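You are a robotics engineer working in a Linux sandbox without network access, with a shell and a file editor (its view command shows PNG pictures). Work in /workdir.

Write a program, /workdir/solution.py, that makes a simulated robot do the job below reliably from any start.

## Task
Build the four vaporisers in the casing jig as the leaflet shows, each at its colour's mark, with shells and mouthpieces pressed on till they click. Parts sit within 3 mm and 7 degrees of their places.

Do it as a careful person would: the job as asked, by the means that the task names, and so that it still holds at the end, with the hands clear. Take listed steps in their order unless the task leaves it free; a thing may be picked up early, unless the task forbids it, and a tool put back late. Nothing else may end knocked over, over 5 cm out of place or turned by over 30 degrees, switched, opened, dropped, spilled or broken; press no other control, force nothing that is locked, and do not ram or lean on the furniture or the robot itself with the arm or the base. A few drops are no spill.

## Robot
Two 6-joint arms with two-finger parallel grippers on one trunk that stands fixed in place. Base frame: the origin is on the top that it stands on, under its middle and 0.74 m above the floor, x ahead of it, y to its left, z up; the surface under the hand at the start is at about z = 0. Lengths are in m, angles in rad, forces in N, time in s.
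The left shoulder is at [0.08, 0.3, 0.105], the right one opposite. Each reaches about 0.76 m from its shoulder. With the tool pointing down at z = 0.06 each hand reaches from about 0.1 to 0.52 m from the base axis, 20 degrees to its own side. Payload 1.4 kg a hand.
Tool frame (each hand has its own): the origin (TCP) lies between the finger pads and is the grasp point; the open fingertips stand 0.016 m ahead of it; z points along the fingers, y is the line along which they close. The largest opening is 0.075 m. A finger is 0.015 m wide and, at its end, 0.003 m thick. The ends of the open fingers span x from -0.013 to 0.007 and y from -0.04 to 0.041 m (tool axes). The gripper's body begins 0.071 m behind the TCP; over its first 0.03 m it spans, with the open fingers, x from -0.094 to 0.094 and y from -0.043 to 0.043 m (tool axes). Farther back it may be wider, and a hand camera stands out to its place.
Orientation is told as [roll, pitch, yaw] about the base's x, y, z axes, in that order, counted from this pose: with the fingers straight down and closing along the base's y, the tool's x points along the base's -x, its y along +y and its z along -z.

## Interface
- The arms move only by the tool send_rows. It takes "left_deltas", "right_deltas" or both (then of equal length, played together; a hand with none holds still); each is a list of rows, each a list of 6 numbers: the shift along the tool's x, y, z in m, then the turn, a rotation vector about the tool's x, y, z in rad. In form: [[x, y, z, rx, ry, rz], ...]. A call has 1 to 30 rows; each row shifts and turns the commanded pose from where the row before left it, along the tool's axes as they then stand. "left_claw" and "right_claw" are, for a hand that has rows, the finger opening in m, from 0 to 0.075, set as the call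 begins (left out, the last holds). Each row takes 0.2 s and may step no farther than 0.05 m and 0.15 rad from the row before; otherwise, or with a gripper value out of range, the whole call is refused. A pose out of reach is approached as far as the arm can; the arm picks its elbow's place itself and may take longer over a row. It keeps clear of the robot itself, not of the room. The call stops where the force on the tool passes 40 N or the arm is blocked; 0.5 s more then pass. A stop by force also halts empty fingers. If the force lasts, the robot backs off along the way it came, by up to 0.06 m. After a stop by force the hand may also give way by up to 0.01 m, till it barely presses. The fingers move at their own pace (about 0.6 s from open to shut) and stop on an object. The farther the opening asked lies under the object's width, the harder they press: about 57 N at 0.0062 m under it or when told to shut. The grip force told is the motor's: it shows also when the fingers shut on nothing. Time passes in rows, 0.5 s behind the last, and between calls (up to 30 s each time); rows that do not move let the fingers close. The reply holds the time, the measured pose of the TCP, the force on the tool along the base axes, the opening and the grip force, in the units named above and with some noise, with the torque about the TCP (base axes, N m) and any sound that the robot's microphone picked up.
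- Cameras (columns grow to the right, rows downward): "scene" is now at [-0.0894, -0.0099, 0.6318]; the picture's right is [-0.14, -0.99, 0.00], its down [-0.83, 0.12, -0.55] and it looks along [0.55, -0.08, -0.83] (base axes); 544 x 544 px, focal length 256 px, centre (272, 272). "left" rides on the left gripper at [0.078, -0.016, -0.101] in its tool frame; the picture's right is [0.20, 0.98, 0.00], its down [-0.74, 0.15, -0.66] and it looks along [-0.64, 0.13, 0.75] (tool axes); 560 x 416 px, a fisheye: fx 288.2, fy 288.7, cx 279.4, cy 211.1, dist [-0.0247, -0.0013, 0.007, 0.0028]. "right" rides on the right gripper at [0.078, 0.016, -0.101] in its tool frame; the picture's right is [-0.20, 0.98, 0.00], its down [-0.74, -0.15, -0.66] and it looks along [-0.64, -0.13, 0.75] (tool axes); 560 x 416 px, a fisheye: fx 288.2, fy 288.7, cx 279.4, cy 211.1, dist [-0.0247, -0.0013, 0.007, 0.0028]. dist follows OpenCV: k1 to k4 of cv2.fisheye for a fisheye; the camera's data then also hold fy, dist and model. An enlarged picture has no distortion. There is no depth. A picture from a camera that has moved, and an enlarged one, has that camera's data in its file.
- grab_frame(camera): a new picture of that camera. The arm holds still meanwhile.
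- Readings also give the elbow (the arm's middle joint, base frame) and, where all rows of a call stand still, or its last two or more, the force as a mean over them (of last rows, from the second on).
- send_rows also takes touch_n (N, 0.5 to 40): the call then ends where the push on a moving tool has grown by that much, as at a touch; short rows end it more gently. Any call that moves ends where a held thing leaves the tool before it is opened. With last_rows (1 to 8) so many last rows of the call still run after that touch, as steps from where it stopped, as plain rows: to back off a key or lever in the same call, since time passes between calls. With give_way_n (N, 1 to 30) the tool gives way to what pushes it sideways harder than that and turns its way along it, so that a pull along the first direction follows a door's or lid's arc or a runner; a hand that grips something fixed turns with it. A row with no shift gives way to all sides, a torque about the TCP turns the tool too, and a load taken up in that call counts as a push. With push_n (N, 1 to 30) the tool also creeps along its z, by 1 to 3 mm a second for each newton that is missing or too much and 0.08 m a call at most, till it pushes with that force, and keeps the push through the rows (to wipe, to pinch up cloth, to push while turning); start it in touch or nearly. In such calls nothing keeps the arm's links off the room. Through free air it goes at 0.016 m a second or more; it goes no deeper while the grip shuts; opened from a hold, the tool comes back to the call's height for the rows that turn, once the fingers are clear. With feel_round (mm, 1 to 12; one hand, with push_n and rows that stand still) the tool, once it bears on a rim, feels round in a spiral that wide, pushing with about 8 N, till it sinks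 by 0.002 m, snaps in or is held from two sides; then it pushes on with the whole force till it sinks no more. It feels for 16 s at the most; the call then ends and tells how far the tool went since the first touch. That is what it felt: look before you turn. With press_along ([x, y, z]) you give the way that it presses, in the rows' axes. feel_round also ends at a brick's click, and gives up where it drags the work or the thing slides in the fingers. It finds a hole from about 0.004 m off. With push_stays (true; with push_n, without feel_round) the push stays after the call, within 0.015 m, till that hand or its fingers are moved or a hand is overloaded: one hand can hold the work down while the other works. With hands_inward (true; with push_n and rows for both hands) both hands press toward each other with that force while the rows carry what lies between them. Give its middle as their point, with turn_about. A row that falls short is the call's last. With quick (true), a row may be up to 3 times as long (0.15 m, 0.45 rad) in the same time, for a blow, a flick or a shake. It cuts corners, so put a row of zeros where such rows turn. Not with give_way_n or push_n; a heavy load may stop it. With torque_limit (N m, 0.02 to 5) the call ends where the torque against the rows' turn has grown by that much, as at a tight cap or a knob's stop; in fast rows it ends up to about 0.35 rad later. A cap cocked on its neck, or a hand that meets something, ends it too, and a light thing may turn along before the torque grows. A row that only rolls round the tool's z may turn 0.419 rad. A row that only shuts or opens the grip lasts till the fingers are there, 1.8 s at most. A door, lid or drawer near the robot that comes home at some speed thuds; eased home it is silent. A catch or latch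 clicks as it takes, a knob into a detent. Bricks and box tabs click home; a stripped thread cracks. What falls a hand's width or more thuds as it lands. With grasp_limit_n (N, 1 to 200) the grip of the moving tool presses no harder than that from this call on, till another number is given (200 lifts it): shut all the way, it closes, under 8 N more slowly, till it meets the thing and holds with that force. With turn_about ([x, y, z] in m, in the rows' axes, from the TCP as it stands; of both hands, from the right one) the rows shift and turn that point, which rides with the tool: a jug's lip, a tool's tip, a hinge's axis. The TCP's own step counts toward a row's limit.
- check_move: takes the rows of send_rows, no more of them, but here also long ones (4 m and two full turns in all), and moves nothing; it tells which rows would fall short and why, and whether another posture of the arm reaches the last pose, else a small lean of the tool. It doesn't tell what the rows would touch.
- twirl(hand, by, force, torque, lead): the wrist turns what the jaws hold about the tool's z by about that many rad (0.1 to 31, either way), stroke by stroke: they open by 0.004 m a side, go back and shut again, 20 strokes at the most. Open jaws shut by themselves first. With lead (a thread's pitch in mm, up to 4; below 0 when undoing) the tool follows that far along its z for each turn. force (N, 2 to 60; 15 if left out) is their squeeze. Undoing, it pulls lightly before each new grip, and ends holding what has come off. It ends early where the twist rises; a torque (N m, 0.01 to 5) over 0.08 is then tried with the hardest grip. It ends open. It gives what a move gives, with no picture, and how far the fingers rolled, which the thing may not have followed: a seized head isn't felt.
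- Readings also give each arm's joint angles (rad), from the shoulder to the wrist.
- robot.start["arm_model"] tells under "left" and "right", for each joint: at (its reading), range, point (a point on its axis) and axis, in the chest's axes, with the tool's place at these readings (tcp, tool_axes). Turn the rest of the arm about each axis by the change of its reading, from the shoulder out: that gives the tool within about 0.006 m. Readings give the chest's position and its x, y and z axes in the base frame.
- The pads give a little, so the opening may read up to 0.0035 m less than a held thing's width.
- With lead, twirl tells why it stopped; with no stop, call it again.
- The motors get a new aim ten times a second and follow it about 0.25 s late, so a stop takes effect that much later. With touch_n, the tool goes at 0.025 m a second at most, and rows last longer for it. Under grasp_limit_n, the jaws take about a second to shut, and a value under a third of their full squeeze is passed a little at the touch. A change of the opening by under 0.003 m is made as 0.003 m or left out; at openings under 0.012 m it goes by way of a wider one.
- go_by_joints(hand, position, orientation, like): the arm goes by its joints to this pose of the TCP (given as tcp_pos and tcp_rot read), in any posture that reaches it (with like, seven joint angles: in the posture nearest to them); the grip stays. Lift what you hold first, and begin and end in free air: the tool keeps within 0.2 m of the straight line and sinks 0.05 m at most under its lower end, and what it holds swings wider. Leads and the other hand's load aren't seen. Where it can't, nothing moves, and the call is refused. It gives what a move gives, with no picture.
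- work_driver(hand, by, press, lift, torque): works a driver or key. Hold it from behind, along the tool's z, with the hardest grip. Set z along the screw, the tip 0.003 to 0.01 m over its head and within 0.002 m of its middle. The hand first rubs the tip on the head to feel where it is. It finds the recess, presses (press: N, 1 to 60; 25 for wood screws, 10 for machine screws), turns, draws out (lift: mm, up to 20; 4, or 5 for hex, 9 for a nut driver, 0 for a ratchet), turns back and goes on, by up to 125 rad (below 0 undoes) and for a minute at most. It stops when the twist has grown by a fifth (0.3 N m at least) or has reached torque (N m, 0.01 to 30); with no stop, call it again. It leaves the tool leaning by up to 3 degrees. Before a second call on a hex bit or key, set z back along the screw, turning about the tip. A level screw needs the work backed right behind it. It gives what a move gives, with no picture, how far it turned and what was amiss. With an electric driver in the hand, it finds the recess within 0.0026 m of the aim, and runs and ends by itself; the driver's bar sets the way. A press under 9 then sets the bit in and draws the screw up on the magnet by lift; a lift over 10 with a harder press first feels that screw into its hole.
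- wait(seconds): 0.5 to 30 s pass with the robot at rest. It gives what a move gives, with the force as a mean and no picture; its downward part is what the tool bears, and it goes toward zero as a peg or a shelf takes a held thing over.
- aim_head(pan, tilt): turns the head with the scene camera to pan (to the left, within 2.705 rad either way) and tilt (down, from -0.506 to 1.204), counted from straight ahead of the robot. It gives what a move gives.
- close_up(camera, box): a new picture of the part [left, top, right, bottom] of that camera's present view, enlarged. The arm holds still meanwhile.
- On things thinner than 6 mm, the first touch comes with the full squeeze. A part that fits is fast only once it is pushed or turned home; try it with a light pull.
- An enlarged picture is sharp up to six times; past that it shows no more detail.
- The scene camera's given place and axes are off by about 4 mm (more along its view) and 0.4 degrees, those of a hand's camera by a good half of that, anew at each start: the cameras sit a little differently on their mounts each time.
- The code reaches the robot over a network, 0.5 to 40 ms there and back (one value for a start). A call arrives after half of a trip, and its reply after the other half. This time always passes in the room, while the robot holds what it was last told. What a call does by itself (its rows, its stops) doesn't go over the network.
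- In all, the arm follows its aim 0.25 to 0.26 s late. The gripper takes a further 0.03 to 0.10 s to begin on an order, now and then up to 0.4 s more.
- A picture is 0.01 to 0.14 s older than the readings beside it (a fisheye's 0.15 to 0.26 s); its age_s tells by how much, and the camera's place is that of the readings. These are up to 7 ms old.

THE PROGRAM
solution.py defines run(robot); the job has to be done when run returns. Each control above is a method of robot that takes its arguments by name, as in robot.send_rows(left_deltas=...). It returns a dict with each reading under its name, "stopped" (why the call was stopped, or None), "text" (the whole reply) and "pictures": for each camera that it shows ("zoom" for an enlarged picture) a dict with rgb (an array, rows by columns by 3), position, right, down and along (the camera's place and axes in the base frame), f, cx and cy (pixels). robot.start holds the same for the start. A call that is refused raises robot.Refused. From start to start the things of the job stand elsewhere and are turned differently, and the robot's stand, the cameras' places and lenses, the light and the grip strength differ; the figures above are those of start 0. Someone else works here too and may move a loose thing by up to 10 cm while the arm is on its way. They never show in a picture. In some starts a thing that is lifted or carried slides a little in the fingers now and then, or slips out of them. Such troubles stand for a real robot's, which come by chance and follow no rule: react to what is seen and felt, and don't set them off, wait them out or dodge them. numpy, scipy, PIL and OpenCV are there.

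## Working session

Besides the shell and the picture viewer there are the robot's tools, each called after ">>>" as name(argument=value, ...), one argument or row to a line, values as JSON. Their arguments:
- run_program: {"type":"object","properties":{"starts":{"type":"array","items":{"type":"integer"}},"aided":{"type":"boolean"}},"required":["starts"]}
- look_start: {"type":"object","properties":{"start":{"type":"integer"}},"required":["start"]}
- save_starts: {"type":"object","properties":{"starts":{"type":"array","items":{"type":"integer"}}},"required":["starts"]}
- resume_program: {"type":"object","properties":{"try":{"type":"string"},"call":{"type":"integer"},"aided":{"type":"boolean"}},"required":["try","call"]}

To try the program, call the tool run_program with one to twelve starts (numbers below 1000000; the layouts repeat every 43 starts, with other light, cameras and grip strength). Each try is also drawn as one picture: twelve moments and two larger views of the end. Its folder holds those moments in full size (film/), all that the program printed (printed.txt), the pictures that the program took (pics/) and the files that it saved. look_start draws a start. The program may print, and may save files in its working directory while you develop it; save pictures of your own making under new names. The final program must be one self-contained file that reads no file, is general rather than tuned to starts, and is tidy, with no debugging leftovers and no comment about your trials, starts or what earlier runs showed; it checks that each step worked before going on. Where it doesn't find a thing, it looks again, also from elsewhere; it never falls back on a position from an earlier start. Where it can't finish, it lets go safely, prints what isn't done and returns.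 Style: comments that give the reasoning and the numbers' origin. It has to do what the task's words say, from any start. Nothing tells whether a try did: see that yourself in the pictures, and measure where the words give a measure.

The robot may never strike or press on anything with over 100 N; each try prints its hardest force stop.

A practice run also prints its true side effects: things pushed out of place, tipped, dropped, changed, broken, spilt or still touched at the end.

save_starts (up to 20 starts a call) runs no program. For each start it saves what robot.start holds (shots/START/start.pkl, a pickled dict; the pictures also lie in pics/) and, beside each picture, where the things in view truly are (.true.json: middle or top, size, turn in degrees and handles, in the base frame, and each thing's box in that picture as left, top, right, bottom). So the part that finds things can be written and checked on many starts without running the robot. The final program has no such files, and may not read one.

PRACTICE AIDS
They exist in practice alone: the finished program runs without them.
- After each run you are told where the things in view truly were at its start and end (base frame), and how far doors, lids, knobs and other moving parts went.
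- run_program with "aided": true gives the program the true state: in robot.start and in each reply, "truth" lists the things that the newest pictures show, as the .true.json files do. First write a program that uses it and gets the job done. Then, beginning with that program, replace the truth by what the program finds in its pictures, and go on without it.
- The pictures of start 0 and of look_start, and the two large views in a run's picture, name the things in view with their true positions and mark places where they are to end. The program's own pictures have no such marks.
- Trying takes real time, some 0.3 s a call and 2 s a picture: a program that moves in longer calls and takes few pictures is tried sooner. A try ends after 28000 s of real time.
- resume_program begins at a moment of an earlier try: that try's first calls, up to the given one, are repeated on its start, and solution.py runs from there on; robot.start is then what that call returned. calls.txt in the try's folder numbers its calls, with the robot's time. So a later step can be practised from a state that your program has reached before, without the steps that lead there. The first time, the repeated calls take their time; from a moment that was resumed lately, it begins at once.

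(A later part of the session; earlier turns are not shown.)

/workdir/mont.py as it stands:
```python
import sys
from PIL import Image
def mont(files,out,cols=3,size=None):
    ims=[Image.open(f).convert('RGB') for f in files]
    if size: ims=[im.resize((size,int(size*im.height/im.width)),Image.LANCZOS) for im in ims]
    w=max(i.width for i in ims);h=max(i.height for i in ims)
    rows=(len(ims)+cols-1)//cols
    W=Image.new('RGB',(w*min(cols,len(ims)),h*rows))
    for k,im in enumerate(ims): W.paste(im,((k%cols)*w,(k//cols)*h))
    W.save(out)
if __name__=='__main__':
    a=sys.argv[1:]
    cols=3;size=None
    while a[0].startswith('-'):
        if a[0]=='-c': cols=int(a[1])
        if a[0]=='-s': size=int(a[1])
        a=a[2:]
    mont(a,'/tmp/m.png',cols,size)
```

>>> run_program(
  starts=[0,1,2,3,5,6,7,10,11,12,13,14],
  aided=true,
)

```text
start 0: the program ran to its end; ended at 5 s after 11 calls; force stops 0; side effects: none; picture: runs/004_start0/film.png
truly, at the start (base frame, m): red end cap middle [0.228, 0.257, 0.009], turned -19.0 degrees; padded core middle [0.332, 0.035, 0.028], turned -4.0 degrees; top seal middle [0.137, 0.041, 0.007], turned 33.0 degrees; yellow end cap middle [0.429, 0.241, 0.009], turned -80.0 degrees; padded core middle [0.496, -0.335, 0.04], turned 162.0 degrees; top seal middle [0.155, -0.162, 0.007], turned -119.0 degrees; blue end cap middle [0.142, -0.107, 0.009], turned -76.0 degrees; top seal middle [0.435, -0.059, 0.007], turned 117.0 degrees; purple end cap middle [0.085, -0.011, 0.009], turned 29.0 degrees; padded core middle [0.072, -0.095, 0.04], turned -180.0 degrees; top seal middle [0.153, -0.255, 0.007], turned 76.0 degrees; red shell middle [0.366, 0.114, 0.012], turned -145.0 degrees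; red mouthpiece middle [0.375, -0.23, 0.01], turned 26.0 degrees; yellow shell middle [0.195, 0.197, 0.037], turned -115.0 degrees; yellow mouthpiece middle [0.33, -0.293, 0.01], turned -97.0 degrees; blue shell middle [0.195, 0.12, 0.012], turned -9.0 degrees
truly, at the end (base frame, m): red end cap middle [0.228, 0.257, 0.009], turned -19.0 degrees; padded core middle [0.332, 0.035, 0.028], turned -4.0 degrees; top seal middle [0.137, 0.041, 0.007], turned 33.0 degrees; yellow end cap middle [0.429, 0.241, 0.009], turned -80.0 degrees; padded core middle [0.496, -0.335, 0.04], turned 162.0 degrees; top seal middle [0.155, -0.162, 0.007], turned -119.0 degrees; blue end cap middle [0.142, -0.107, 0.009], turned -76.0 degrees; padded core middle [0.163, -0.359, 0.04], turned -82.0 degrees; top seal middle [0.435, -0.059, 0.007], turned 117.0 degrees; purple end cap middle [0.085, -0.011, 0.009], turned 29.0 degrees; padded core middle [0.072, -0.095, 0.04], turned -180.0 degrees; top seal middle [0.153, -0.255, 0.007], turned 76.0 degrees; red shell middle [0.366, 0.114, 0.012], turned -145.0 degrees; red mouthpiece middle [0.375, -0.23, 0.01], turned 26.0 degrees; yellow shell middle [0.195, 0.197, 0.037], turned -115.0 degrees; yellow mouthpiece middle [0.33, -0.293, 0.01], turned -97.0 degrees
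wall start 1798363628.4498005
[ 0.084  -0.592   1.084   1.011   0.0798 -0.005 ] [-0.031  -0.593   1.087   1.009  -0.0248  0.002 ] [0.9, 0.2, 0.0] [0.4, 0.0, -0.1] 3.3
.0, 1.087, 1.009, 1.545, 0.003]
right_elbow: [-0.0679, -0.296, 0.3239]
chest position: [0.0, 0.0001, 0.105]
chest axes: [[1.0, 0.0, 0.0], [0.0, 1.0, 0.0], [0.0, 0.0, 1.0]]
head pan, tilt: [0.0, 1.049] []
wall end 1798363641.9738097 4.4

start 1: the program ran to its end; ended at 5 s after 11 calls; force stops 0; side effects: none; picture: runs/004_start1/film.png
truly, at the start (base frame, m): red end cap middle [0.127, 0.029, 0.009], turned 62.0 degrees; padded core middle [0.384, 0.042, 0.028], turned -2.0 degrees; top seal middle [0.195, -0.313, 0.007], turned 148.0 degrees; yellow end cap middle [0.156, 0.184, 0.009], turned 72.0 degrees; padded core middle [0.399, 0.148, 0.04], turned -153.0 degrees; top seal middle [0.186, -0.061, 0.007], turned 150.0 degrees; blue end cap middle [0.157, 0.293, 0.009], turned -152.0 degrees; padded core middle [0.191, -0.017, 0.04], turned 10.0 degrees; top seal middle [0.173, -0.214, 0.007], turned -124.0 degrees; purple end cap middle [0.454, 0.17, 0.009], turned 128.0 degrees; padded core middle [0.456, -0.188, 0.04], turned -118.0 degrees; top seal middle [0.127, -0.069, 0.007], turned -155.0 degrees; red shell middle [0.476, -0.039, 0.012], turned 4.0 degrees; red mouthpiece middle [0.473, -0.131, 0.01], turned 96.0 degrees; yellow shell middle [0.393, 0.275, 0.012], turned -42.0 degrees; yellow mouthpiece middle [0.405, -0.362, 0.01], turned -108.0 degrees
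truly, at the end (base frame, m): red end cap middle [0.127, 0.029, 0.009], turned 62.0 degrees; padded core middle [0.384, 0.042, 0.028], turned -2.0 degrees; top seal middle [0.195, -0.313, 0.007], turned 148.0 degrees; yellow end cap middle [0.156, 0.184, 0.009], turned 72.0 degrees; padded core middle [0.399, 0.148, 0.04], turned -153.0 degrees; top seal middle [0.186, -0.061, 0.007], turned 150.0 degrees; blue end cap middle [0.157, 0.293, 0.009], turned -152.0 degrees; padded core middle [0.191, -0.017, 0.04], turned 10.0 degrees; top seal middle [0.173, -0.214, 0.007], turned -124.0 degrees; purple end cap middle [0.454, 0.17, 0.009], turned 128.0 degrees; padded core middle [0.456, -0.188, 0.04], turned -118.0 degrees; top seal middle [0.127, -0.069, 0.007], turned -155.0 degrees; red shell middle [0.476, -0.039, 0.012], turned 4.0 degrees; red mouthpiece middle [0.473, -0.131, 0.01], turned 96.0 degrees; yellow shell middle [0.393, 0.275, 0.012], turned -42.0 degrees; yellow mouthpiece middle [0.405, -0.362, 0.01], turned -108.0 degrees
wall start 1798363628.9691315
[-0.073  -0.597   1.096   1.002  -0.0772  0.002 ] [ 0.028  -0.597   1.1     1.      0.0332 -0.003 ] [0.1, 0.5, 0.8] [0.3, -0.9, 0.5] 3.9
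0.0, 1.1, 1.0, 1.597, -0.003]
right_elbow: [-0.068, -0.3022, 0.3229]
chest position: [0.0, -0.0002, 0.1051]
chest axes: [[1.0, 0.0, 0.0], [0.0, 1.0, 0.0], [0.0, 0.0, 1.0]]
head pan, tilt: [0.0, 1.049] []
wall end 1798363641.9722867 5.0

start 2: the program ran to its end; ended at 4 s after 11 calls; force stops 0; side effects: none; picture: runs/004_start2/film.png
truly, at the start (base frame, m): red end cap middle [0.435, 0.343, 0.009], turned -72.0 degrees; padded core middle [0.222, 0.175, 0.04], turned -59.0 degrees; top seal middle [0.357, 0.058, 0.007], turned 40.0 degrees; yellow end cap middle [0.174, 0.008, 0.009], turned -172.0 degrees; padded core middle [0.368, -0.003, 0.04], turned -170.0 degrees; top seal middle [0.401, -0.339, 0.007], turned 2.0 degrees; blue end cap middle [0.354, 0.126, 0.009], turned 145.0 degrees; padded core middle [0.435, 0.224, 0.04], turned -36.0 degrees; top seal middle [0.112, -0.008, 0.007], turned -121.0 degrees; purple end cap middle [0.206, 0.089, 0.009], turned 119.0 degrees; padded core middle [0.263, 0.085, 0.046], turned 105.0 degrees; top seal middle [0.15, -0.272, 0.007], turned -105.0 degrees; red shell middle [0.476, 0.147, 0.037], turned -116.0 degrees; red mouthpiece middle [0.413, -0.15, 0.01], turned 117.0 degrees; yellow shell middle [0.185, 0.252, 0.012], turned -143.0 degrees; yellow mouthpiece middle [0.322, -0.195, 0.01], turned -74.0 degrees
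truly, at the end (base frame, m): red end cap middle [0.435, 0.343, 0.009], turned -72.0 degrees; padded core middle [0.222, 0.175, 0.04], turned -59.0 degrees; top seal middle [0.357, 0.058, 0.007], turned 40.0 degrees; yellow end cap middle [0.174, 0.008, 0.009], turned -172.0 degrees; padded core middle [0.368, -0.003, 0.04], turned -170.0 degrees; top seal middle [0.401, -0.339, 0.007], turned 2.0 degrees; blue end cap middle [0.354, 0.126, 0.009], turned 145.0 degrees; padded core middle [0.435, 0.224, 0.04], turned -36.0 degrees; top seal middle [0.112, -0.008, 0.007], turned -121.0 degrees; purple end cap middle [0.206, 0.089, 0.009], turned 119.0 degrees; padded core middle [0.263, 0.085, 0.046], turned 105.0 degrees; top seal middle [0.15, -0.272, 0.007], turned -105.0 degrees; red shell middle [0.476, 0.147, 0.037], turned -116.0 degrees; red mouthpiece middle [0.413, -0.15, 0.01], turned 117.0 degrees; yellow shell middle [0.185, 0.252, 0.012], turned -143.0 degrees; yellow mouthpiece middle [0.322, -0.195, 0.01], turned -74.0 degrees
wall start 1798363586.7689471
[ 0.045  -0.606   1.117   0.991   0.0488 -0.    ] [ 0.037  -0.602   1.1     1.009   0.0332  0.    ] [-1.0, -0.6, 1.3] [1.2, -0.7, -0.6] 3.3
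0.0, 1.1, 1.009, 1.606, 0.0]
right_elbow: [-0.0689, -0.305, 0.323]
chest position: [0.0001, 0.0002, 0.1048]
chest axes: [[1.0, 0.0, 0.0], [0.0, 1.0, 0.0], [0.0, 0.0, 1.0]]
head pan, tilt: [0.0, 1.049] []
wall end 1798363600.7492235 4.3

start 3: the program ran to its end; ended at 5 s after 11 calls; force stops 0; side effects: none; picture: runs/004_start3/film.png
truly, at the start (base frame, m): red end cap middle [0.242, 0.093, 0.009], turned -170.0 degrees; padded core middle [0.368, -0.067, 0.04], turned 11.0 degrees; top seal middle [0.474, -0.571, 0.007], turned 142.0 degrees; yellow end cap middle [0.356, -0.221, 0.009], turned -128.0 degrees; padded core middle [0.531, -0.452, 0.04], turned 55.0 degrees; blue end cap middle [0.473, 0.044, 0.009], turned -82.0 degrees; padded core middle [0.379, -0.308, 0.021], turned -71.0 degrees; top seal middle [0.187, -0.231, 0.007], turned -100.0 degrees; purple end cap middle [0.072, 0.077, 0.009], turned -153.0 degrees; padded core middle [0.242, -0.228, 0.04], turned -95.0 degrees; top seal middle [0.168, -0.141, 0.007], turned -164.0 degrees; red shell middle [0.453, -0.041, 0.012], turned -156.0 degrees; red mouthpiece middle [0.301, -0.438, 0.01], turned -110.0 degrees; yellow shell middle [0.353, 0.094, 0.012], turned 22.0 degrees; yellow mouthpiece middle [0.446, -0.383, 0.015], turned -124.0 degrees; blue shell middle [0.231, -0.021, 0.012], turned 26.0 degrees
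truly, at the end (base frame, m): red end cap middle [0.242, 0.093, 0.009], turned -170.0 degrees; padded core middle [0.368, -0.067, 0.04], turned 11.0 degrees; top seal middle [0.474, -0.571, 0.007], turned 142.0 degrees; yellow end cap middle [0.356, -0.221, 0.009], turned -128.0 degrees; padded core middle [0.531, -0.452, 0.04], turned 55.0 degrees; blue end cap middle [0.473, 0.044, 0.009], turned -82.0 degrees; padded core middle [0.379, -0.308, 0.021], turned -71.0 degrees; top seal middle [0.187, -0.231, 0.007], turned -100.0 degrees; purple end cap middle [0.072, 0.077, 0.009], turned -153.0 degrees; padded core middle [0.242, -0.228, 0.04], turned -95.0 degrees; top seal middle [0.168, -0.141, 0.007], turned -164.0 degrees; red shell middle [0.453, -0.041, 0.012], turned -156.0 degrees; red mouthpiece middle [0.301, -0.438, 0.01], turned -110.0 degrees; yellow shell middle [0.353, 0.094, 0.012], turned 22.0 degrees; yellow mouthpiece middle [0.446, -0.383, 0.015], turned -124.0 degrees; blue shell middle [0.231, -0.021, 0.012], turned 26.0 degrees
wall start 1798363627.4228008
[-0.065  -0.611   1.119   0.997  -0.0632  0.005 ] [ 0.131  -0.593   1.094   1.004   0.1312 -0.007 ] [0.0, -0.2, 1.6] [-0.6, 0.3, -2.3] 3.2
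93, 1.004, 1.705, -0.007]
right_elbow: [-0.0661, -0.3178, 0.3241]
chest position: [-0.0001, 0.0001, 0.1051]
chest axes: [[1.0, 0.0, 0.0], [0.0, 1.0, 0.0], [0.0, 0.0, 1.0]]
head pan, tilt: [0.0, 1.049] []
wall end 1798363640.8879158 4.5

start 5: the program ran to its end; ended at 6 s after 11 calls; force stops 0; side effects: none; picture: runs/004_start5/film.png
truly, at the start (base frame, m): red end cap middle [0.087, 0.09, 0.009], turned 35.0 degrees; padded core middle [0.269, -0.09, 0.046], turned 172.0 degrees; top seal middle [0.364, -0.206, 0.007], turned 87.0 degrees; yellow end cap middle [0.47, 0.121, 0.009], turned 6.0 degrees; padded core middle [0.409, 0.0, 0.04], turned 135.0 degrees; top seal middle [0.111, -0.414, 0.007], turned 158.0 degrees; blue end cap middle [0.114, -0.089, 0.009], turned 120.0 degrees; padded core middle [0.158, -0.222, 0.009], turned 94.0 degrees; top seal middle [0.299, -0.545, 0.007], turned -32.0 degrees; purple end cap middle [0.201, -0.11, 0.009], turned -99.0 degrees; padded core middle [0.37, -0.278, 0.04], turned 91.0 degrees; top seal middle [0.205, -0.396, 0.007], turned -8.0 degrees; red shell middle [0.475, -0.088, 0.012], turned 39.0 degrees; red mouthpiece middle [0.477, -0.396, 0.01], turned -54.0 degrees; yellow shell middle [0.32, 0.026, 0.012], turned -17.0 degrees; yellow mouthpiece middle [0.399, -0.567, 0.01], turned 113.0 degrees
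truly, at the end (base frame, m): red end cap middle [0.087, 0.09, 0.009], turned 35.0 degrees; padded core middle [0.269, -0.09, 0.046], turned 172.0 degrees; top seal middle [0.364, -0.206, 0.007], turned 87.0 degrees; yellow end cap middle [0.47, 0.121, 0.009], turned 6.0 degrees; padded core middle [0.409, 0.0, 0.04], turned 135.0 degrees; blue end cap middle [0.114, -0.089, 0.009], turned 120.0 degrees; padded core middle [0.158, -0.222, 0.009], turned 94.0 degrees; top seal middle [0.299, -0.545, 0.007], turned -32.0 degrees; purple end cap middle [0.201, -0.11, 0.009], turned -99.0 degrees; padded core middle [0.37, -0.278, 0.04], turned 91.0 degrees; top seal middle [0.205, -0.396, 0.007], turned -8.0 degrees; red shell middle [0.475, -0.088, 0.012], turned 39.0 degrees; red mouthpiece middle [0.477, -0.396, 0.01], turned -54.0 degrees; yellow shell middle [0.32, 0.026, 0.012], turned -17.0 degrees; yellow mouthpiece middle [0.399, -0.567, 0.01], turned 113.0 degrees; blue shell middle [0.366, -0.127, 0.037], turned -91.0 degrees
wall start 1798363543.8825312
[-0.051  -0.6     1.098   1.005  -0.0562  0.003 ] [ 0.005  -0.595   1.089   1.007   0.0032 -0.002 ] [-0.4, -0.6, -0.8] [-0.8, 0.3, -1.7] 4.1
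087, 1.007, 1.576, -0.002]
right_elbow: [-0.068, -0.3009, 0.3238]
chest position: [0.0001, -0.0, 0.1049]
chest axes: [[1.0, 0.0, 0.0], [0.0, 1.0, 0.0], [0.0, 0.0, 1.0]]
head pan, tilt: [-0.002, 1.052] []
wall end 1798363560.68135 5.4

start 6: the program ran to its end; ended at 5 s after 11 calls; force stops 0; side effects: none; picture: runs/004_start6/film.png
truly, at the start (base frame, m): red end cap middle [0.163, 0.208, 0.009], turned -56.0 degrees; padded core middle [0.159, 0.116, 0.009], turned -71.0 degrees; top seal middle [0.302, -0.189, 0.007], turned 53.0 degrees; yellow end cap middle [0.098, 0.145, 0.009], turned -92.0 degrees; padded core middle [0.406, -0.15, 0.009], turned -153.0 degrees; top seal middle [-0.001, -0.194, 0.007], turned -3.0 degrees; blue end cap middle [0.304, 0.353, 0.009], turned 66.0 degrees; padded core middle [0.238, -0.359, 0.04], turned 49.0 degrees; top seal middle [0.457, -0.26, 0.007], turned -141.0 degrees; purple end cap middle [0.152, 0.049, 0.009], turned 95.0 degrees; padded core middle [0.124, 0.0, 0.04], turned -7.0 degrees; top seal middle [0.121, -0.137, 0.007], turned -177.0 degrees; red shell middle [0.402, 0.19, 0.012], turned 26.0 degrees; red mouthpiece middle [0.367, -0.148, 0.01], turned 144.0 degrees; yellow shell middle [0.284, 0.256, 0.012], turned 96.0 degrees; yellow mouthpiece middle [0.283, -0.285, 0.015], turned -124.0 degrees
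truly, at the end (base frame, m): red end cap middle [0.163, 0.208, 0.009], turned -56.0 degrees; padded core middle [0.159, 0.116, 0.009], turned -71.0 degrees; top seal middle [0.302, -0.189, 0.007], turned 53.0 degrees; yellow end cap middle [0.098, 0.145, 0.009], turned -92.0 degrees; padded core middle [0.406, -0.15, 0.009], turned -153.0 degrees; top seal middle [-0.001, -0.194, 0.007], turned -3.0 degrees; blue end cap middle [0.304, 0.353, 0.009], turned 66.0 degrees; padded core middle [0.238, -0.359, 0.04], turned 49.0 degrees; top seal middle [0.457, -0.26, 0.007], turned -141.0 degrees; purple end cap middle [0.152, 0.049, 0.009], turned 95.0 degrees; padded core middle [0.124, 0.0, 0.04], turned -7.0 degrees; top seal middle [0.121, -0.137, 0.007], turned -177.0 degrees; red shell middle [0.402, 0.19, 0.012], turned 26.0 degrees; red mouthpiece middle [0.367, -0.148, 0.01], turned 144.0 degrees; yellow shell middle [0.284, 0.256, 0.012], turned 96.0 degrees; yellow mouthpiece middle [0.283, -0.285, 0.015], turned -124.0 degrees
wall start 1798363586.7138588
[ 0.117  -0.599   1.103   1.      0.1238 -0.01  ] [-0.016  -0.6     1.098   1.005  -0.0108  0.005 ] [0.2, -0.3, -0.5] [1.1, 0.3, -0.4] 3.3
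94, 1.005, 1.557, 0.005]
right_elbow: [-0.0691, -0.298, 0.3229]
chest position: [0.0001, 0.0003, 0.1049]
chest axes: [[1.0, 0.0, 0.0], [0.0, 1.0, 0.0], [0.0, 0.0, 1.0]]
head pan, tilt: [-0.002, 1.049] []
wall end 1798363601.8923557 4.4

start 7: the program ran to its end; ended at 4 s after 11 calls; force stops 0; side effects: none; picture: runs/004_start7/film.png
truly, at the start (base frame, m): red end cap middle [0.209, 0.17, 0.009], turned -178.0 degrees; padded core middle [0.196, 0.115, 0.04], turned -57.0 degrees; top seal middle [0.116, -0.16, 0.007], turned 177.0 degrees; yellow end cap middle [0.288, 0.408, 0.009], turned 44.0 degrees; padded core middle [0.214, 0.076, 0.009], turned 89.0 degrees; top seal middle [0.419, -0.077, 0.007], turned -116.0 degrees; blue end cap middle [0.167, 0.293, 0.009], turned 78.0 degrees; padded core middle [0.17, -0.088, 0.04], turned -169.0 degrees; top seal middle [0.196, -0.148, 0.007], turned 83.0 degrees; purple end cap middle [0.186, -0.016, 0.009], turned 45.0 degrees; padded core middle [0.182, 0.043, 0.04], turned 3.0 degrees; top seal middle [0.433, -0.136, 0.007], turned 173.0 degrees; red shell middle [0.423, 0.267, 0.012], turned -84.0 degrees; red mouthpiece middle [0.467, -0.086, 0.01], turned -62.0 degrees; yellow shell middle [0.373, 0.371, 0.012], turned -178.0 degrees; yellow mouthpiece middle [0.425, -0.203, 0.015], turned -85.0 degrees
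truly, at the end (base frame, m): red end cap middle [0.209, 0.17, 0.009], turned -178.0 degrees; padded core middle [0.196, 0.115, 0.04], turned -57.0 degrees; top seal middle [0.116, -0.16, 0.007], turned 177.0 degrees; yellow end cap middle [0.288, 0.408, 0.009], turned 44.0 degrees; padded core middle [0.214, 0.076, 0.009], turned 89.0 degrees; top seal middle [0.419, -0.077, 0.007], turned -116.0 degrees; blue end cap middle [0.167, 0.293, 0.009], turned 78.0 degrees; padded core middle [0.17, -0.088, 0.04], turned -169.0 degrees; top seal middle [0.196, -0.148, 0.007], turned 83.0 degrees; purple end cap middle [0.186, -0.016, 0.009], turned 45.0 degrees; padded core middle [0.182, 0.043, 0.04], turned 3.0 degrees; top seal middle [0.433, -0.136, 0.007], turned 173.0 degrees; red shell middle [0.423, 0.267, 0.012], turned -84.0 degrees; red mouthpiece middle [0.467, -0.086, 0.01], turned -62.0 degrees; yellow shell middle [0.373, 0.371, 0.012], turned -178.0 degrees; yellow mouthpiece middle [0.425, -0.203, 0.015], turned -85.0 degrees
wall start 1798363586.738738
[-0.094  -0.597   1.101   0.997  -0.0842  0.003 ] [-0.059  -0.593   1.093   1.007  -0.0558  0.002 ] [-1.2, 0.8, -1.5] [-0.1, -0.2, -0.1] 3.2
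1.093, 1.007, 1.506, 0.002]
right_elbow: [-0.067, -0.2911, 0.3242]
chest position: [-0.0001, 0.0001, 0.105]
chest axes: [[1.0, 0.0, 0.0], [0.0, 1.0, 0.0], [0.0, 0.0, 1.0]]
head pan, tilt: [0.0, 1.052] []
wall end 1798363601.824585 4.2

start 10: the program ran to its end; ended at 5 s after 11 calls; force stops 0; side effects: none; picture: runs/004_start10/film.png
truly, at the start (base frame, m): red end cap middle [0.093, 0.033, 0.009], turned 63.0 degrees; padded core middle [0.368, 0.142, 0.04], turned -96.0 degrees; top seal middle [0.157, -0.03, 0.007], turned 164.0 degrees; yellow end cap middle [0.138, 0.107, 0.009], turned 52.0 degrees; padded core middle [0.072, 0.156, 0.04], turned 133.0 degrees; top seal middle [0.432, -0.149, 0.007], turned 89.0 degrees; blue end cap middle [0.224, 0.202, 0.009], turned 77.0 degrees; padded core middle [0.267, -0.021, 0.046], turned 150.0 degrees; top seal middle [0.199, 0.019, 0.007], turned -73.0 degrees; purple end cap middle [0.49, 0.37, 0.009], turned 21.0 degrees; padded core middle [0.351, 0.042, 0.015], turned 89.0 degrees; top seal middle [0.227, 0.108, 0.007], turned -22.0 degrees; red shell middle [0.477, 0.215, 0.012], turned 164.0 degrees; red mouthpiece middle [0.346, -0.136, 0.01], turned -158.0 degrees; yellow shell middle [0.308, 0.344, 0.012], turned -40.0 degrees; yellow mouthpiece middle [0.484, -0.162, 0.01], turned 100.0 degrees
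truly, at the end (base frame, m): red end cap middle [0.093, 0.033, 0.009], turned 63.0 degrees; padded core middle [0.368, 0.142, 0.04], turned -96.0 degrees; top seal middle [0.157, -0.03, 0.007], turned 164.0 degrees; yellow end cap middle [0.138, 0.107, 0.009], turned 52.0 degrees; padded core middle [0.072, 0.156, 0.04], turned 133.0 degrees; top seal middle [0.432, -0.149, 0.007], turned 89.0 degrees; blue end cap middle [0.224, 0.202, 0.009], turned 77.0 degrees; padded core middle [0.267, -0.021, 0.046], turned 150.0 degrees; top seal middle [0.199, 0.019, 0.007], turned -73.0 degrees; purple end cap middle [0.49, 0.37, 0.009], turned 21.0 degrees; padded core middle [0.351, 0.042, 0.015], turned 89.0 degrees; top seal middle [0.227, 0.108, 0.007], turned -22.0 degrees; red shell middle [0.477, 0.215, 0.012], turned 164.0 degrees; red mouthpiece middle [0.346, -0.136, 0.01], turned -158.0 degrees; yellow shell middle [0.308, 0.344, 0.012], turned -40.0 degrees; yellow mouthpiece middle [0.484, -0.162, 0.01], turned 100.0 degrees
wall start 1798363587.7877896
[-0.059  -0.595   1.094   1.005  -0.0682  0.01  ] [ 0.017  -0.597   1.101   1.002   0.0142  0.002 ] [-0.7, -0.3, -0.7] [-0.9, 0.6, -0.6] 3.2
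 0.0, 1.101, 1.002, 1.585, 0.002]
right_elbow: [-0.068, -0.3021, 0.323]
chest position: [-0.0, 0.0, 0.1048]
chest axes: [[1.0, 0.0, 0.0], [0.0, 1.0, 0.0], [0.0, 0.0, 1.0]]
head pan, tilt: [0.0, 1.049] []
wall end 1798363601.9855697 4.3

start 11: the program ran to its end; ended at 5 s after 11 calls; force stops 0; side effects: none; picture: runs/004_start11/film.png
truly, at the start (base frame, m): red end cap middle [0.153, 0.065, 0.009], turned -164.0 degrees; padded core middle [0.31, 0.252, 0.04], turned -91.0 degrees; top seal middle [0.097, 0.062, 0.007], turned 79.0 degrees; yellow end cap middle [0.432, -0.008, 0.009], turned 30.0 degrees; padded core middle [0.378, -0.279, 0.04], turned -88.0 degrees; top seal middle [0.286, -0.407, 0.007], turned -67.0 degrees; blue end cap middle [0.001, 0.212, 0.009], turned -103.0 degrees; padded core middle [0.104, -0.149, 0.04], turned -117.0 degrees; top seal middle [0.133, 0.002, 0.007], turned -163.0 degrees; purple end cap middle [0.182, -0.085, 0.009], turned 51.0 degrees; padded core middle [0.18, -0.233, 0.04], turned 6.0 degrees; top seal middle [0.114, -0.05, 0.007], turned 136.0 degrees; red shell middle [0.395, 0.18, 0.012], turned -26.0 degrees; red mouthpiece middle [0.435, -0.221, 0.01], turned 114.0 degrees; yellow shell middle [0.199, 0.195, 0.012], turned -5.0 degrees; yellow mouthpiece middle [0.327, -0.211, 0.01], turned 55.0 degrees
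truly, at the end (base frame, m): red end cap middle [0.153, 0.065, 0.009], turned -164.0 degrees; padded core middle [0.31, 0.252, 0.04], turned -91.0 degrees; top seal middle [0.097, 0.062, 0.007], turned 79.0 degrees; yellow end cap middle [0.432, -0.008, 0.009], turned 30.0 degrees; padded core middle [0.378, -0.279, 0.04], turned -88.0 degrees; top seal middle [0.286, -0.407, 0.007], turned -67.0 degrees; blue end cap middle [0.001, 0.212, 0.009], turned -103.0 degrees; padded core middle [0.104, -0.149, 0.04], turned -117.0 degrees; top seal middle [0.133, 0.002, 0.007], turned -163.0 degrees; purple end cap middle [0.182, -0.085, 0.009], turned 51.0 degrees; padded core middle [0.18, -0.233, 0.04], turned 6.0 degrees; top seal middle [0.114, -0.05, 0.007], turned 136.0 degrees; red shell middle [0.395, 0.18, 0.012], turned -26.0 degrees; red mouthpiece middle [0.435, -0.221, 0.01], turned 114.0 degrees; yellow shell middle [0.199, 0.195, 0.012], turned -5.0 degrees; yellow mouthpiece middle [0.327, -0.211, 0.01], turned 55.0 degrees
wall start 1798363542.5577784
[ 0.045  -0.593   1.084   1.014   0.0418  0.002 ] [ 0.227  -0.59    1.089   1.002   0.2202 -0.012 ] [0.5, -0.4, 0.6] [-0.4, 0.5, -0.3] 3.4
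.089, 1.002, 1.798, -0.012]
right_elbow: [-0.0631, -0.3289, 0.3251]
chest position: [0.0001, 0.0, 0.1051]
chest axes: [[1.0, 0.0, 0.0], [0.0, 1.0, 0.0], [0.0, 0.0, 1.0]]
head pan, tilt: [0.002, 1.051] []
wall end 1798363558.0008082 4.5

start 12: the program ran to its end; ended at 5 s after 11 calls; force stops 0; side effects: none; picture: runs/004_start12/film.png
truly, at the start (base frame, m): red end cap middle [0.26, 0.405, 0.009], turned 107.0 degrees; padded core middle [0.149, 0.417, 0.04], turned 17.0 degrees; top seal middle [0.207, 0.164, 0.007], turned 42.0 degrees; yellow end cap middle [0.214, 0.087, 0.009], turned 85.0 degrees; padded core middle [0.316, -0.099, 0.04], turned 30.0 degrees; top seal middle [0.143, 0.056, 0.007], turned 138.0 degrees; blue end cap middle [0.358, 0.217, 0.009], turned -151.0 degrees; padded core middle [0.133, -0.037, 0.04], turned -160.0 degrees; top seal middle [0.219, -0.029, 0.007], turned -131.0 degrees; purple end cap middle [0.179, 0.251, 0.009], turned -1.0 degrees; padded core middle [0.231, 0.218, 0.04], turned -98.0 degrees; top seal middle [0.131, -0.229, 0.007], turned -137.0 degrees; red shell middle [0.448, 0.276, 0.012], turned -93.0 degrees; red mouthpiece middle [0.468, -0.083, 0.01], turned -69.0 degrees; yellow shell middle [0.296, 0.317, 0.012], turned -144.0 degrees; yellow mouthpiece middle [0.504, -0.203, 0.01], turned -68.0 degrees
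truly, at the end (base frame, m): red end cap middle [0.26, 0.405, 0.009], turned 107.0 degrees; padded core middle [0.149, 0.417, 0.04], turned 17.0 degrees; top seal middle [0.207, 0.164, 0.007], turned 42.0 degrees; yellow end cap middle [0.214, 0.087, 0.009], turned 85.0 degrees; padded core middle [0.316, -0.099, 0.04], turned 30.0 degrees; top seal middle [0.143, 0.056, 0.007], turned 138.0 degrees; blue end cap middle [0.358, 0.217, 0.009], turned -151.0 degrees; padded core middle [0.133, -0.037, 0.04], turned -160.0 degrees; top seal middle [0.219, -0.029, 0.007], turned -131.0 degrees; purple end cap middle [0.179, 0.251, 0.009], turned -1.0 degrees; padded core middle [0.231, 0.218, 0.04], turned -98.0 degrees; top seal middle [0.131, -0.229, 0.007], turned -137.0 degrees; red shell middle [0.448, 0.276, 0.012], turned -93.0 degrees; red mouthpiece middle [0.468, -0.083, 0.01], turned -69.0 degrees; yellow shell middle [0.296, 0.317, 0.012], turned -144.0 degrees; yellow mouthpiece middle [0.504, -0.203, 0.01], turned -68.0 degrees
wall start 1798363626.145829
[-0.014  -0.62    1.133   0.988  -0.0002 -0.009 ] [ 0.265  -0.599   1.107   0.995   0.2532 -0.017 ] [0.1, -0.2, 0.1] [-0.5, -0.1, 2.1] 3.2
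1.101, 0.995, 1.852, -0.019]
right_elbow: [-0.0631, -0.336, 0.3229]
chest position: [-0.0001, 0.0, 0.105]
chest axes: [[1.0, 0.0, 0.0], [0.0, 1.0, 0.0], [0.0, 0.0, 1.0]]
head pan, tilt: [0.002, 1.052] []
wall end 1798363638.851667 4.4

start 13: the program ran to its end; ended at 5 s after 11 calls; force stops 0; side effects: none; picture: runs/004_start13/film.png
truly, at the start (base frame, m): red end cap middle [0.384, 0.069, 0.009], turned 138.0 degrees; padded core middle [0.332, -0.189, 0.028], turned -4.0 degrees; top seal middle [0.211, -0.442, 0.007], turned -121.0 degrees; yellow end cap middle [0.12, 0.063, 0.009], turned 19.0 degrees; padded core middle [0.286, 0.071, 0.04], turned -4.0 degrees; top seal middle [0.166, -0.241, 0.007], turned 0.0 degrees; blue end cap middle [0.133, -0.004, 0.009], turned -17.0 degrees; padded core middle [0.292, -0.395, 0.04], turned 102.0 degrees; top seal middle [0.423, -0.259, 0.007], turned -92.0 degrees; purple end cap middle [0.159, -0.147, 0.009], turned -125.0 degrees; padded core middle [0.116, -0.081, 0.04], turned -170.0 degrees; top seal middle [0.345, -0.331, 0.007], turned 163.0 degrees; red shell middle [0.425, 0.158, 0.012], turned -165.0 degrees; red mouthpiece middle [0.426, -0.323, 0.01], turned 5.0 degrees; yellow shell middle [0.1, 0.136, 0.012], turned -79.0 degrees; yellow mouthpiece middle [0.402, -0.385, 0.01], turned 106.0 degrees
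truly, at the end (base frame, m): red end cap middle [0.384, 0.069, 0.009], turned 138.0 degrees; padded core middle [0.332, -0.189, 0.028], turned -4.0 degrees; top seal middle [0.211, -0.442, 0.007], turned -121.0 degrees; yellow end cap middle [0.12, 0.063, 0.009], turned 19.0 degrees; padded core middle [0.286, 0.071, 0.04], turned -4.0 degrees; top seal middle [0.166, -0.241, 0.007], turned 0.0 degrees; blue end cap middle [0.133, -0.004, 0.009], turned -17.0 degrees; padded core middle [0.292, -0.395, 0.04], turned 102.0 degrees; top seal middle [0.423, -0.259, 0.007], turned -92.0 degrees; purple end cap middle [0.159, -0.147, 0.009], turned -125.0 degrees; padded core middle [0.116, -0.081, 0.04], turned -170.0 degrees; top seal middle [0.345, -0.331, 0.007], turned 163.0 degrees; red shell middle [0.425, 0.158, 0.012], turned -165.0 degrees; red mouthpiece middle [0.426, -0.323, 0.01], turned 5.0 degrees; yellow shell middle [0.1, 0.136, 0.012], turned -79.0 degrees; yellow mouthpiece middle [0.402, -0.385, 0.01], turned 106.0 degrees
wall start 1798363547.8143125
[-0.065  -0.597   1.096   1.005  -0.0612  0.005 ] [-0.012  -0.592   1.093   1.009  -0.0088  0.    ] [-0.3, 0.6, -0.3] [0.9, -0.4, -1.1] 3.2
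 1.087, 1.009, 1.564, 0.0]
right_elbow: [-0.067, -0.3001, 0.3239]
chest position: [-0.0001, 0.0, 0.1051]
chest axes: [[1.0, 0.0, 0.0], [0.0, 1.0, 0.0], [0.0, 0.0, 1.0]]
head pan, tilt: [-0.002, 1.052] []
wall end 1798363564.3309612 4.4

start 14: the program ran to its end; ended at 5 s after 11 calls; force stops 0; side effects: none; picture: runs/004_start14/film.png
truly, at the start (base frame, m): red end cap middle [0.328, 0.358, 0.009], turned -24.0 degrees; padded core middle [0.343, 0.414, 0.04], turned -27.0 degrees; top seal middle [0.192, -0.233, 0.007], turned 56.0 degrees; padded core middle [0.264, 0.194, 0.046], turned -161.0 degrees; top seal middle [0.143, -0.142, 0.007], turned 143.0 degrees; blue end cap middle [0.108, 0.083, 0.009], turned -79.0 degrees; padded core middle [0.031, -0.079, 0.04], turned 29.0 degrees; top seal middle [0.477, -0.031, 0.007], turned -81.0 degrees; purple end cap middle [0.36, 0.161, 0.009], turned -64.0 degrees; padded core middle [0.16, 0.127, 0.04], turned 60.0 degrees; top seal middle [0.204, 0.065, 0.007], turned 79.0 degrees; red shell middle [0.441, 0.273, 0.012], turned 140.0 degrees; red mouthpiece middle [0.342, -0.105, 0.01], turned 77.0 degrees; yellow shell middle [0.262, 0.394, 0.012], turned -177.0 degrees; yellow mouthpiece middle [0.445, -0.097, 0.01], turned 124.0 degrees; blue shell middle [0.375, 0.285, 0.037], turned -95.0 degrees
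truly, at the end (base frame, m): red end cap middle [0.328, 0.358, 0.009], turned -24.0 degrees; padded core middle [0.343, 0.414, 0.04], turned -27.0 degrees; top seal middle [0.192, -0.233, 0.007], turned 56.0 degrees; yellow end cap middle [0.157, 0.335, 0.009], turned -86.0 degrees; padded core middle [0.264, 0.194, 0.046], turned -161.0 degrees; top seal middle [0.143, -0.142, 0.007], turned 143.0 degrees; blue end cap middle [0.108, 0.083, 0.009], turned -79.0 degrees; padded core middle [0.031, -0.079, 0.04], turned 29.0 degrees; top seal middle [0.477, -0.031, 0.007], turned -81.0 degrees; purple end cap middle [0.36, 0.161, 0.009], turned -64.0 degrees; padded core middle [0.16, 0.127, 0.04], turned 60.0 degrees; top seal middle [0.204, 0.065, 0.007], turned 79.0 degrees; red shell middle [0.441, 0.273, 0.012], turned 140.0 degrees; red mouthpiece middle [0.342, -0.105, 0.01], turned 77.0 degrees; yellow shell middle [0.262, 0.394, 0.012], turned -177.0 degrees; yellow mouthpiece middle [0.445, -0.097, 0.01], turned 124.0 degrees
wall start 1798363545.5521598
[ 0.005  -0.595   1.086   1.009   0.0088 -0.002 ] [ 0.014  -0.606   1.11    0.993   0.0162 -0.002 ] [-0.6, -0.3, 0.9] [-0.1, 1.0, -1.6] 3.4
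1, 0.993, 1.587, -0.002]
right_elbow: [-0.0699, -0.3021, 0.3219]
chest position: [-0.0001, -0.0001, 0.1048]
chest axes: [[1.0, 0.0, 0.0], [0.0, 1.0, 0.0], [0.0, 0.0, 1.0]]
head pan, tilt: [0.0, 1.051] []
wall end 1798363561.7755167 4.5
```

```bash
cd /workdir; grep wall runs/*/printed.txt | cut -c1-100; cat runs/*start6/printed.txt
```

```text
runs/004_start0/printed.txt:wall start 1798363628.4498005
runs/004_start0/printed.txt:wall end 1798363641.9738097 4.4
runs/004_start1/printed.txt:wall start 1798363628.9691315
runs/004_start1/printed.txt:wall end 1798363641.9722867 5.0
runs/004_start10/printed.txt:wall start 1798363587.7877896
runs/004_start10/printed.txt:wall end 1798363601.9855697 4.3
runs/004_start11/printed.txt:wall start 1798363542.5577784
runs/004_start11/printed.txt:wall end 1798363558.0008082 4.5
runs/004_start12/printed.txt:wall start 1798363626.145829
runs/004_start12/printed.txt:wall end 1798363638.851667 4.4
runs/004_start13/printed.txt:wall start 1798363547.8143125
runs/004_start13/printed.txt:wall end 1798363564.3309612 4.4
runs/004_start14/printed.txt:wall start 1798363545.5521598
runs/004_start14/printed.txt:wall end 1798363561.7755167 4.5
runs/004_start2/printed.txt:wall start 1798363586.7689471
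runs/004_start2/printed.txt:wall end 1798363600.7492235 4.3
runs/004_start3/printed.txt:wall start 1798363627.4228008
runs/004_start3/printed.txt:wall end 1798363640.8879158 4.5
runs/004_start5/printed.txt:wall start 1798363543.8825312
runs/004_start5/printed.txt:wall end 1798363560.68135 5.4
runs/004_start6/printed.txt:wall start 1798363586.7138588
runs/004_start6/printed.txt:wall end 1798363601.8923557 4.4
runs/004_start7/printed.txt:wall start 1798363586.738738
runs/004_start7/printed.txt:wall end 1798363601.824585 4.2
wall start 1798363586.7138588
[ 0.117  -0.599   1.103   1.      0.1238 -0.01  ] [-0.016  -0.6     1.098   1.005  -0.0108  0.005 ] [0.2, -0.3, -0.5] [1.1, 0.3, -0.4] 3.3
94, 1.005, 1.557, 0.005]
right_elbow: [-0.0691, -0.298, 0.3229]
chest position: [0.0001, 0.0003, 0.1049]
chest axes: [[1.0, 0.0, 0.0], [0.0, 1.0, 0.0], [0.0, 0.0, 1.0]]
head pan, tilt: [-0.002, 1.049] []
wall end 1798363601.8923557 4.4
```

```bash
cd /workdir
python3 mont.py -c 4 -s 480 $(ls runs/004_start5/pics/*zoom.png | awk '{a[NR]=$0} END{print a[8],a[7],a[6],a[5],a[4],a[3],a[2],a[1]}'); cp /tmp/m.png /tmp/m1.png; python3 mont.py -c 4 -s 480 $(ls runs/004_start{0,3,7,10,11,12,13,14}/pics/*_scene.png | grep -v 000_)
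```

```text
(no output)
```

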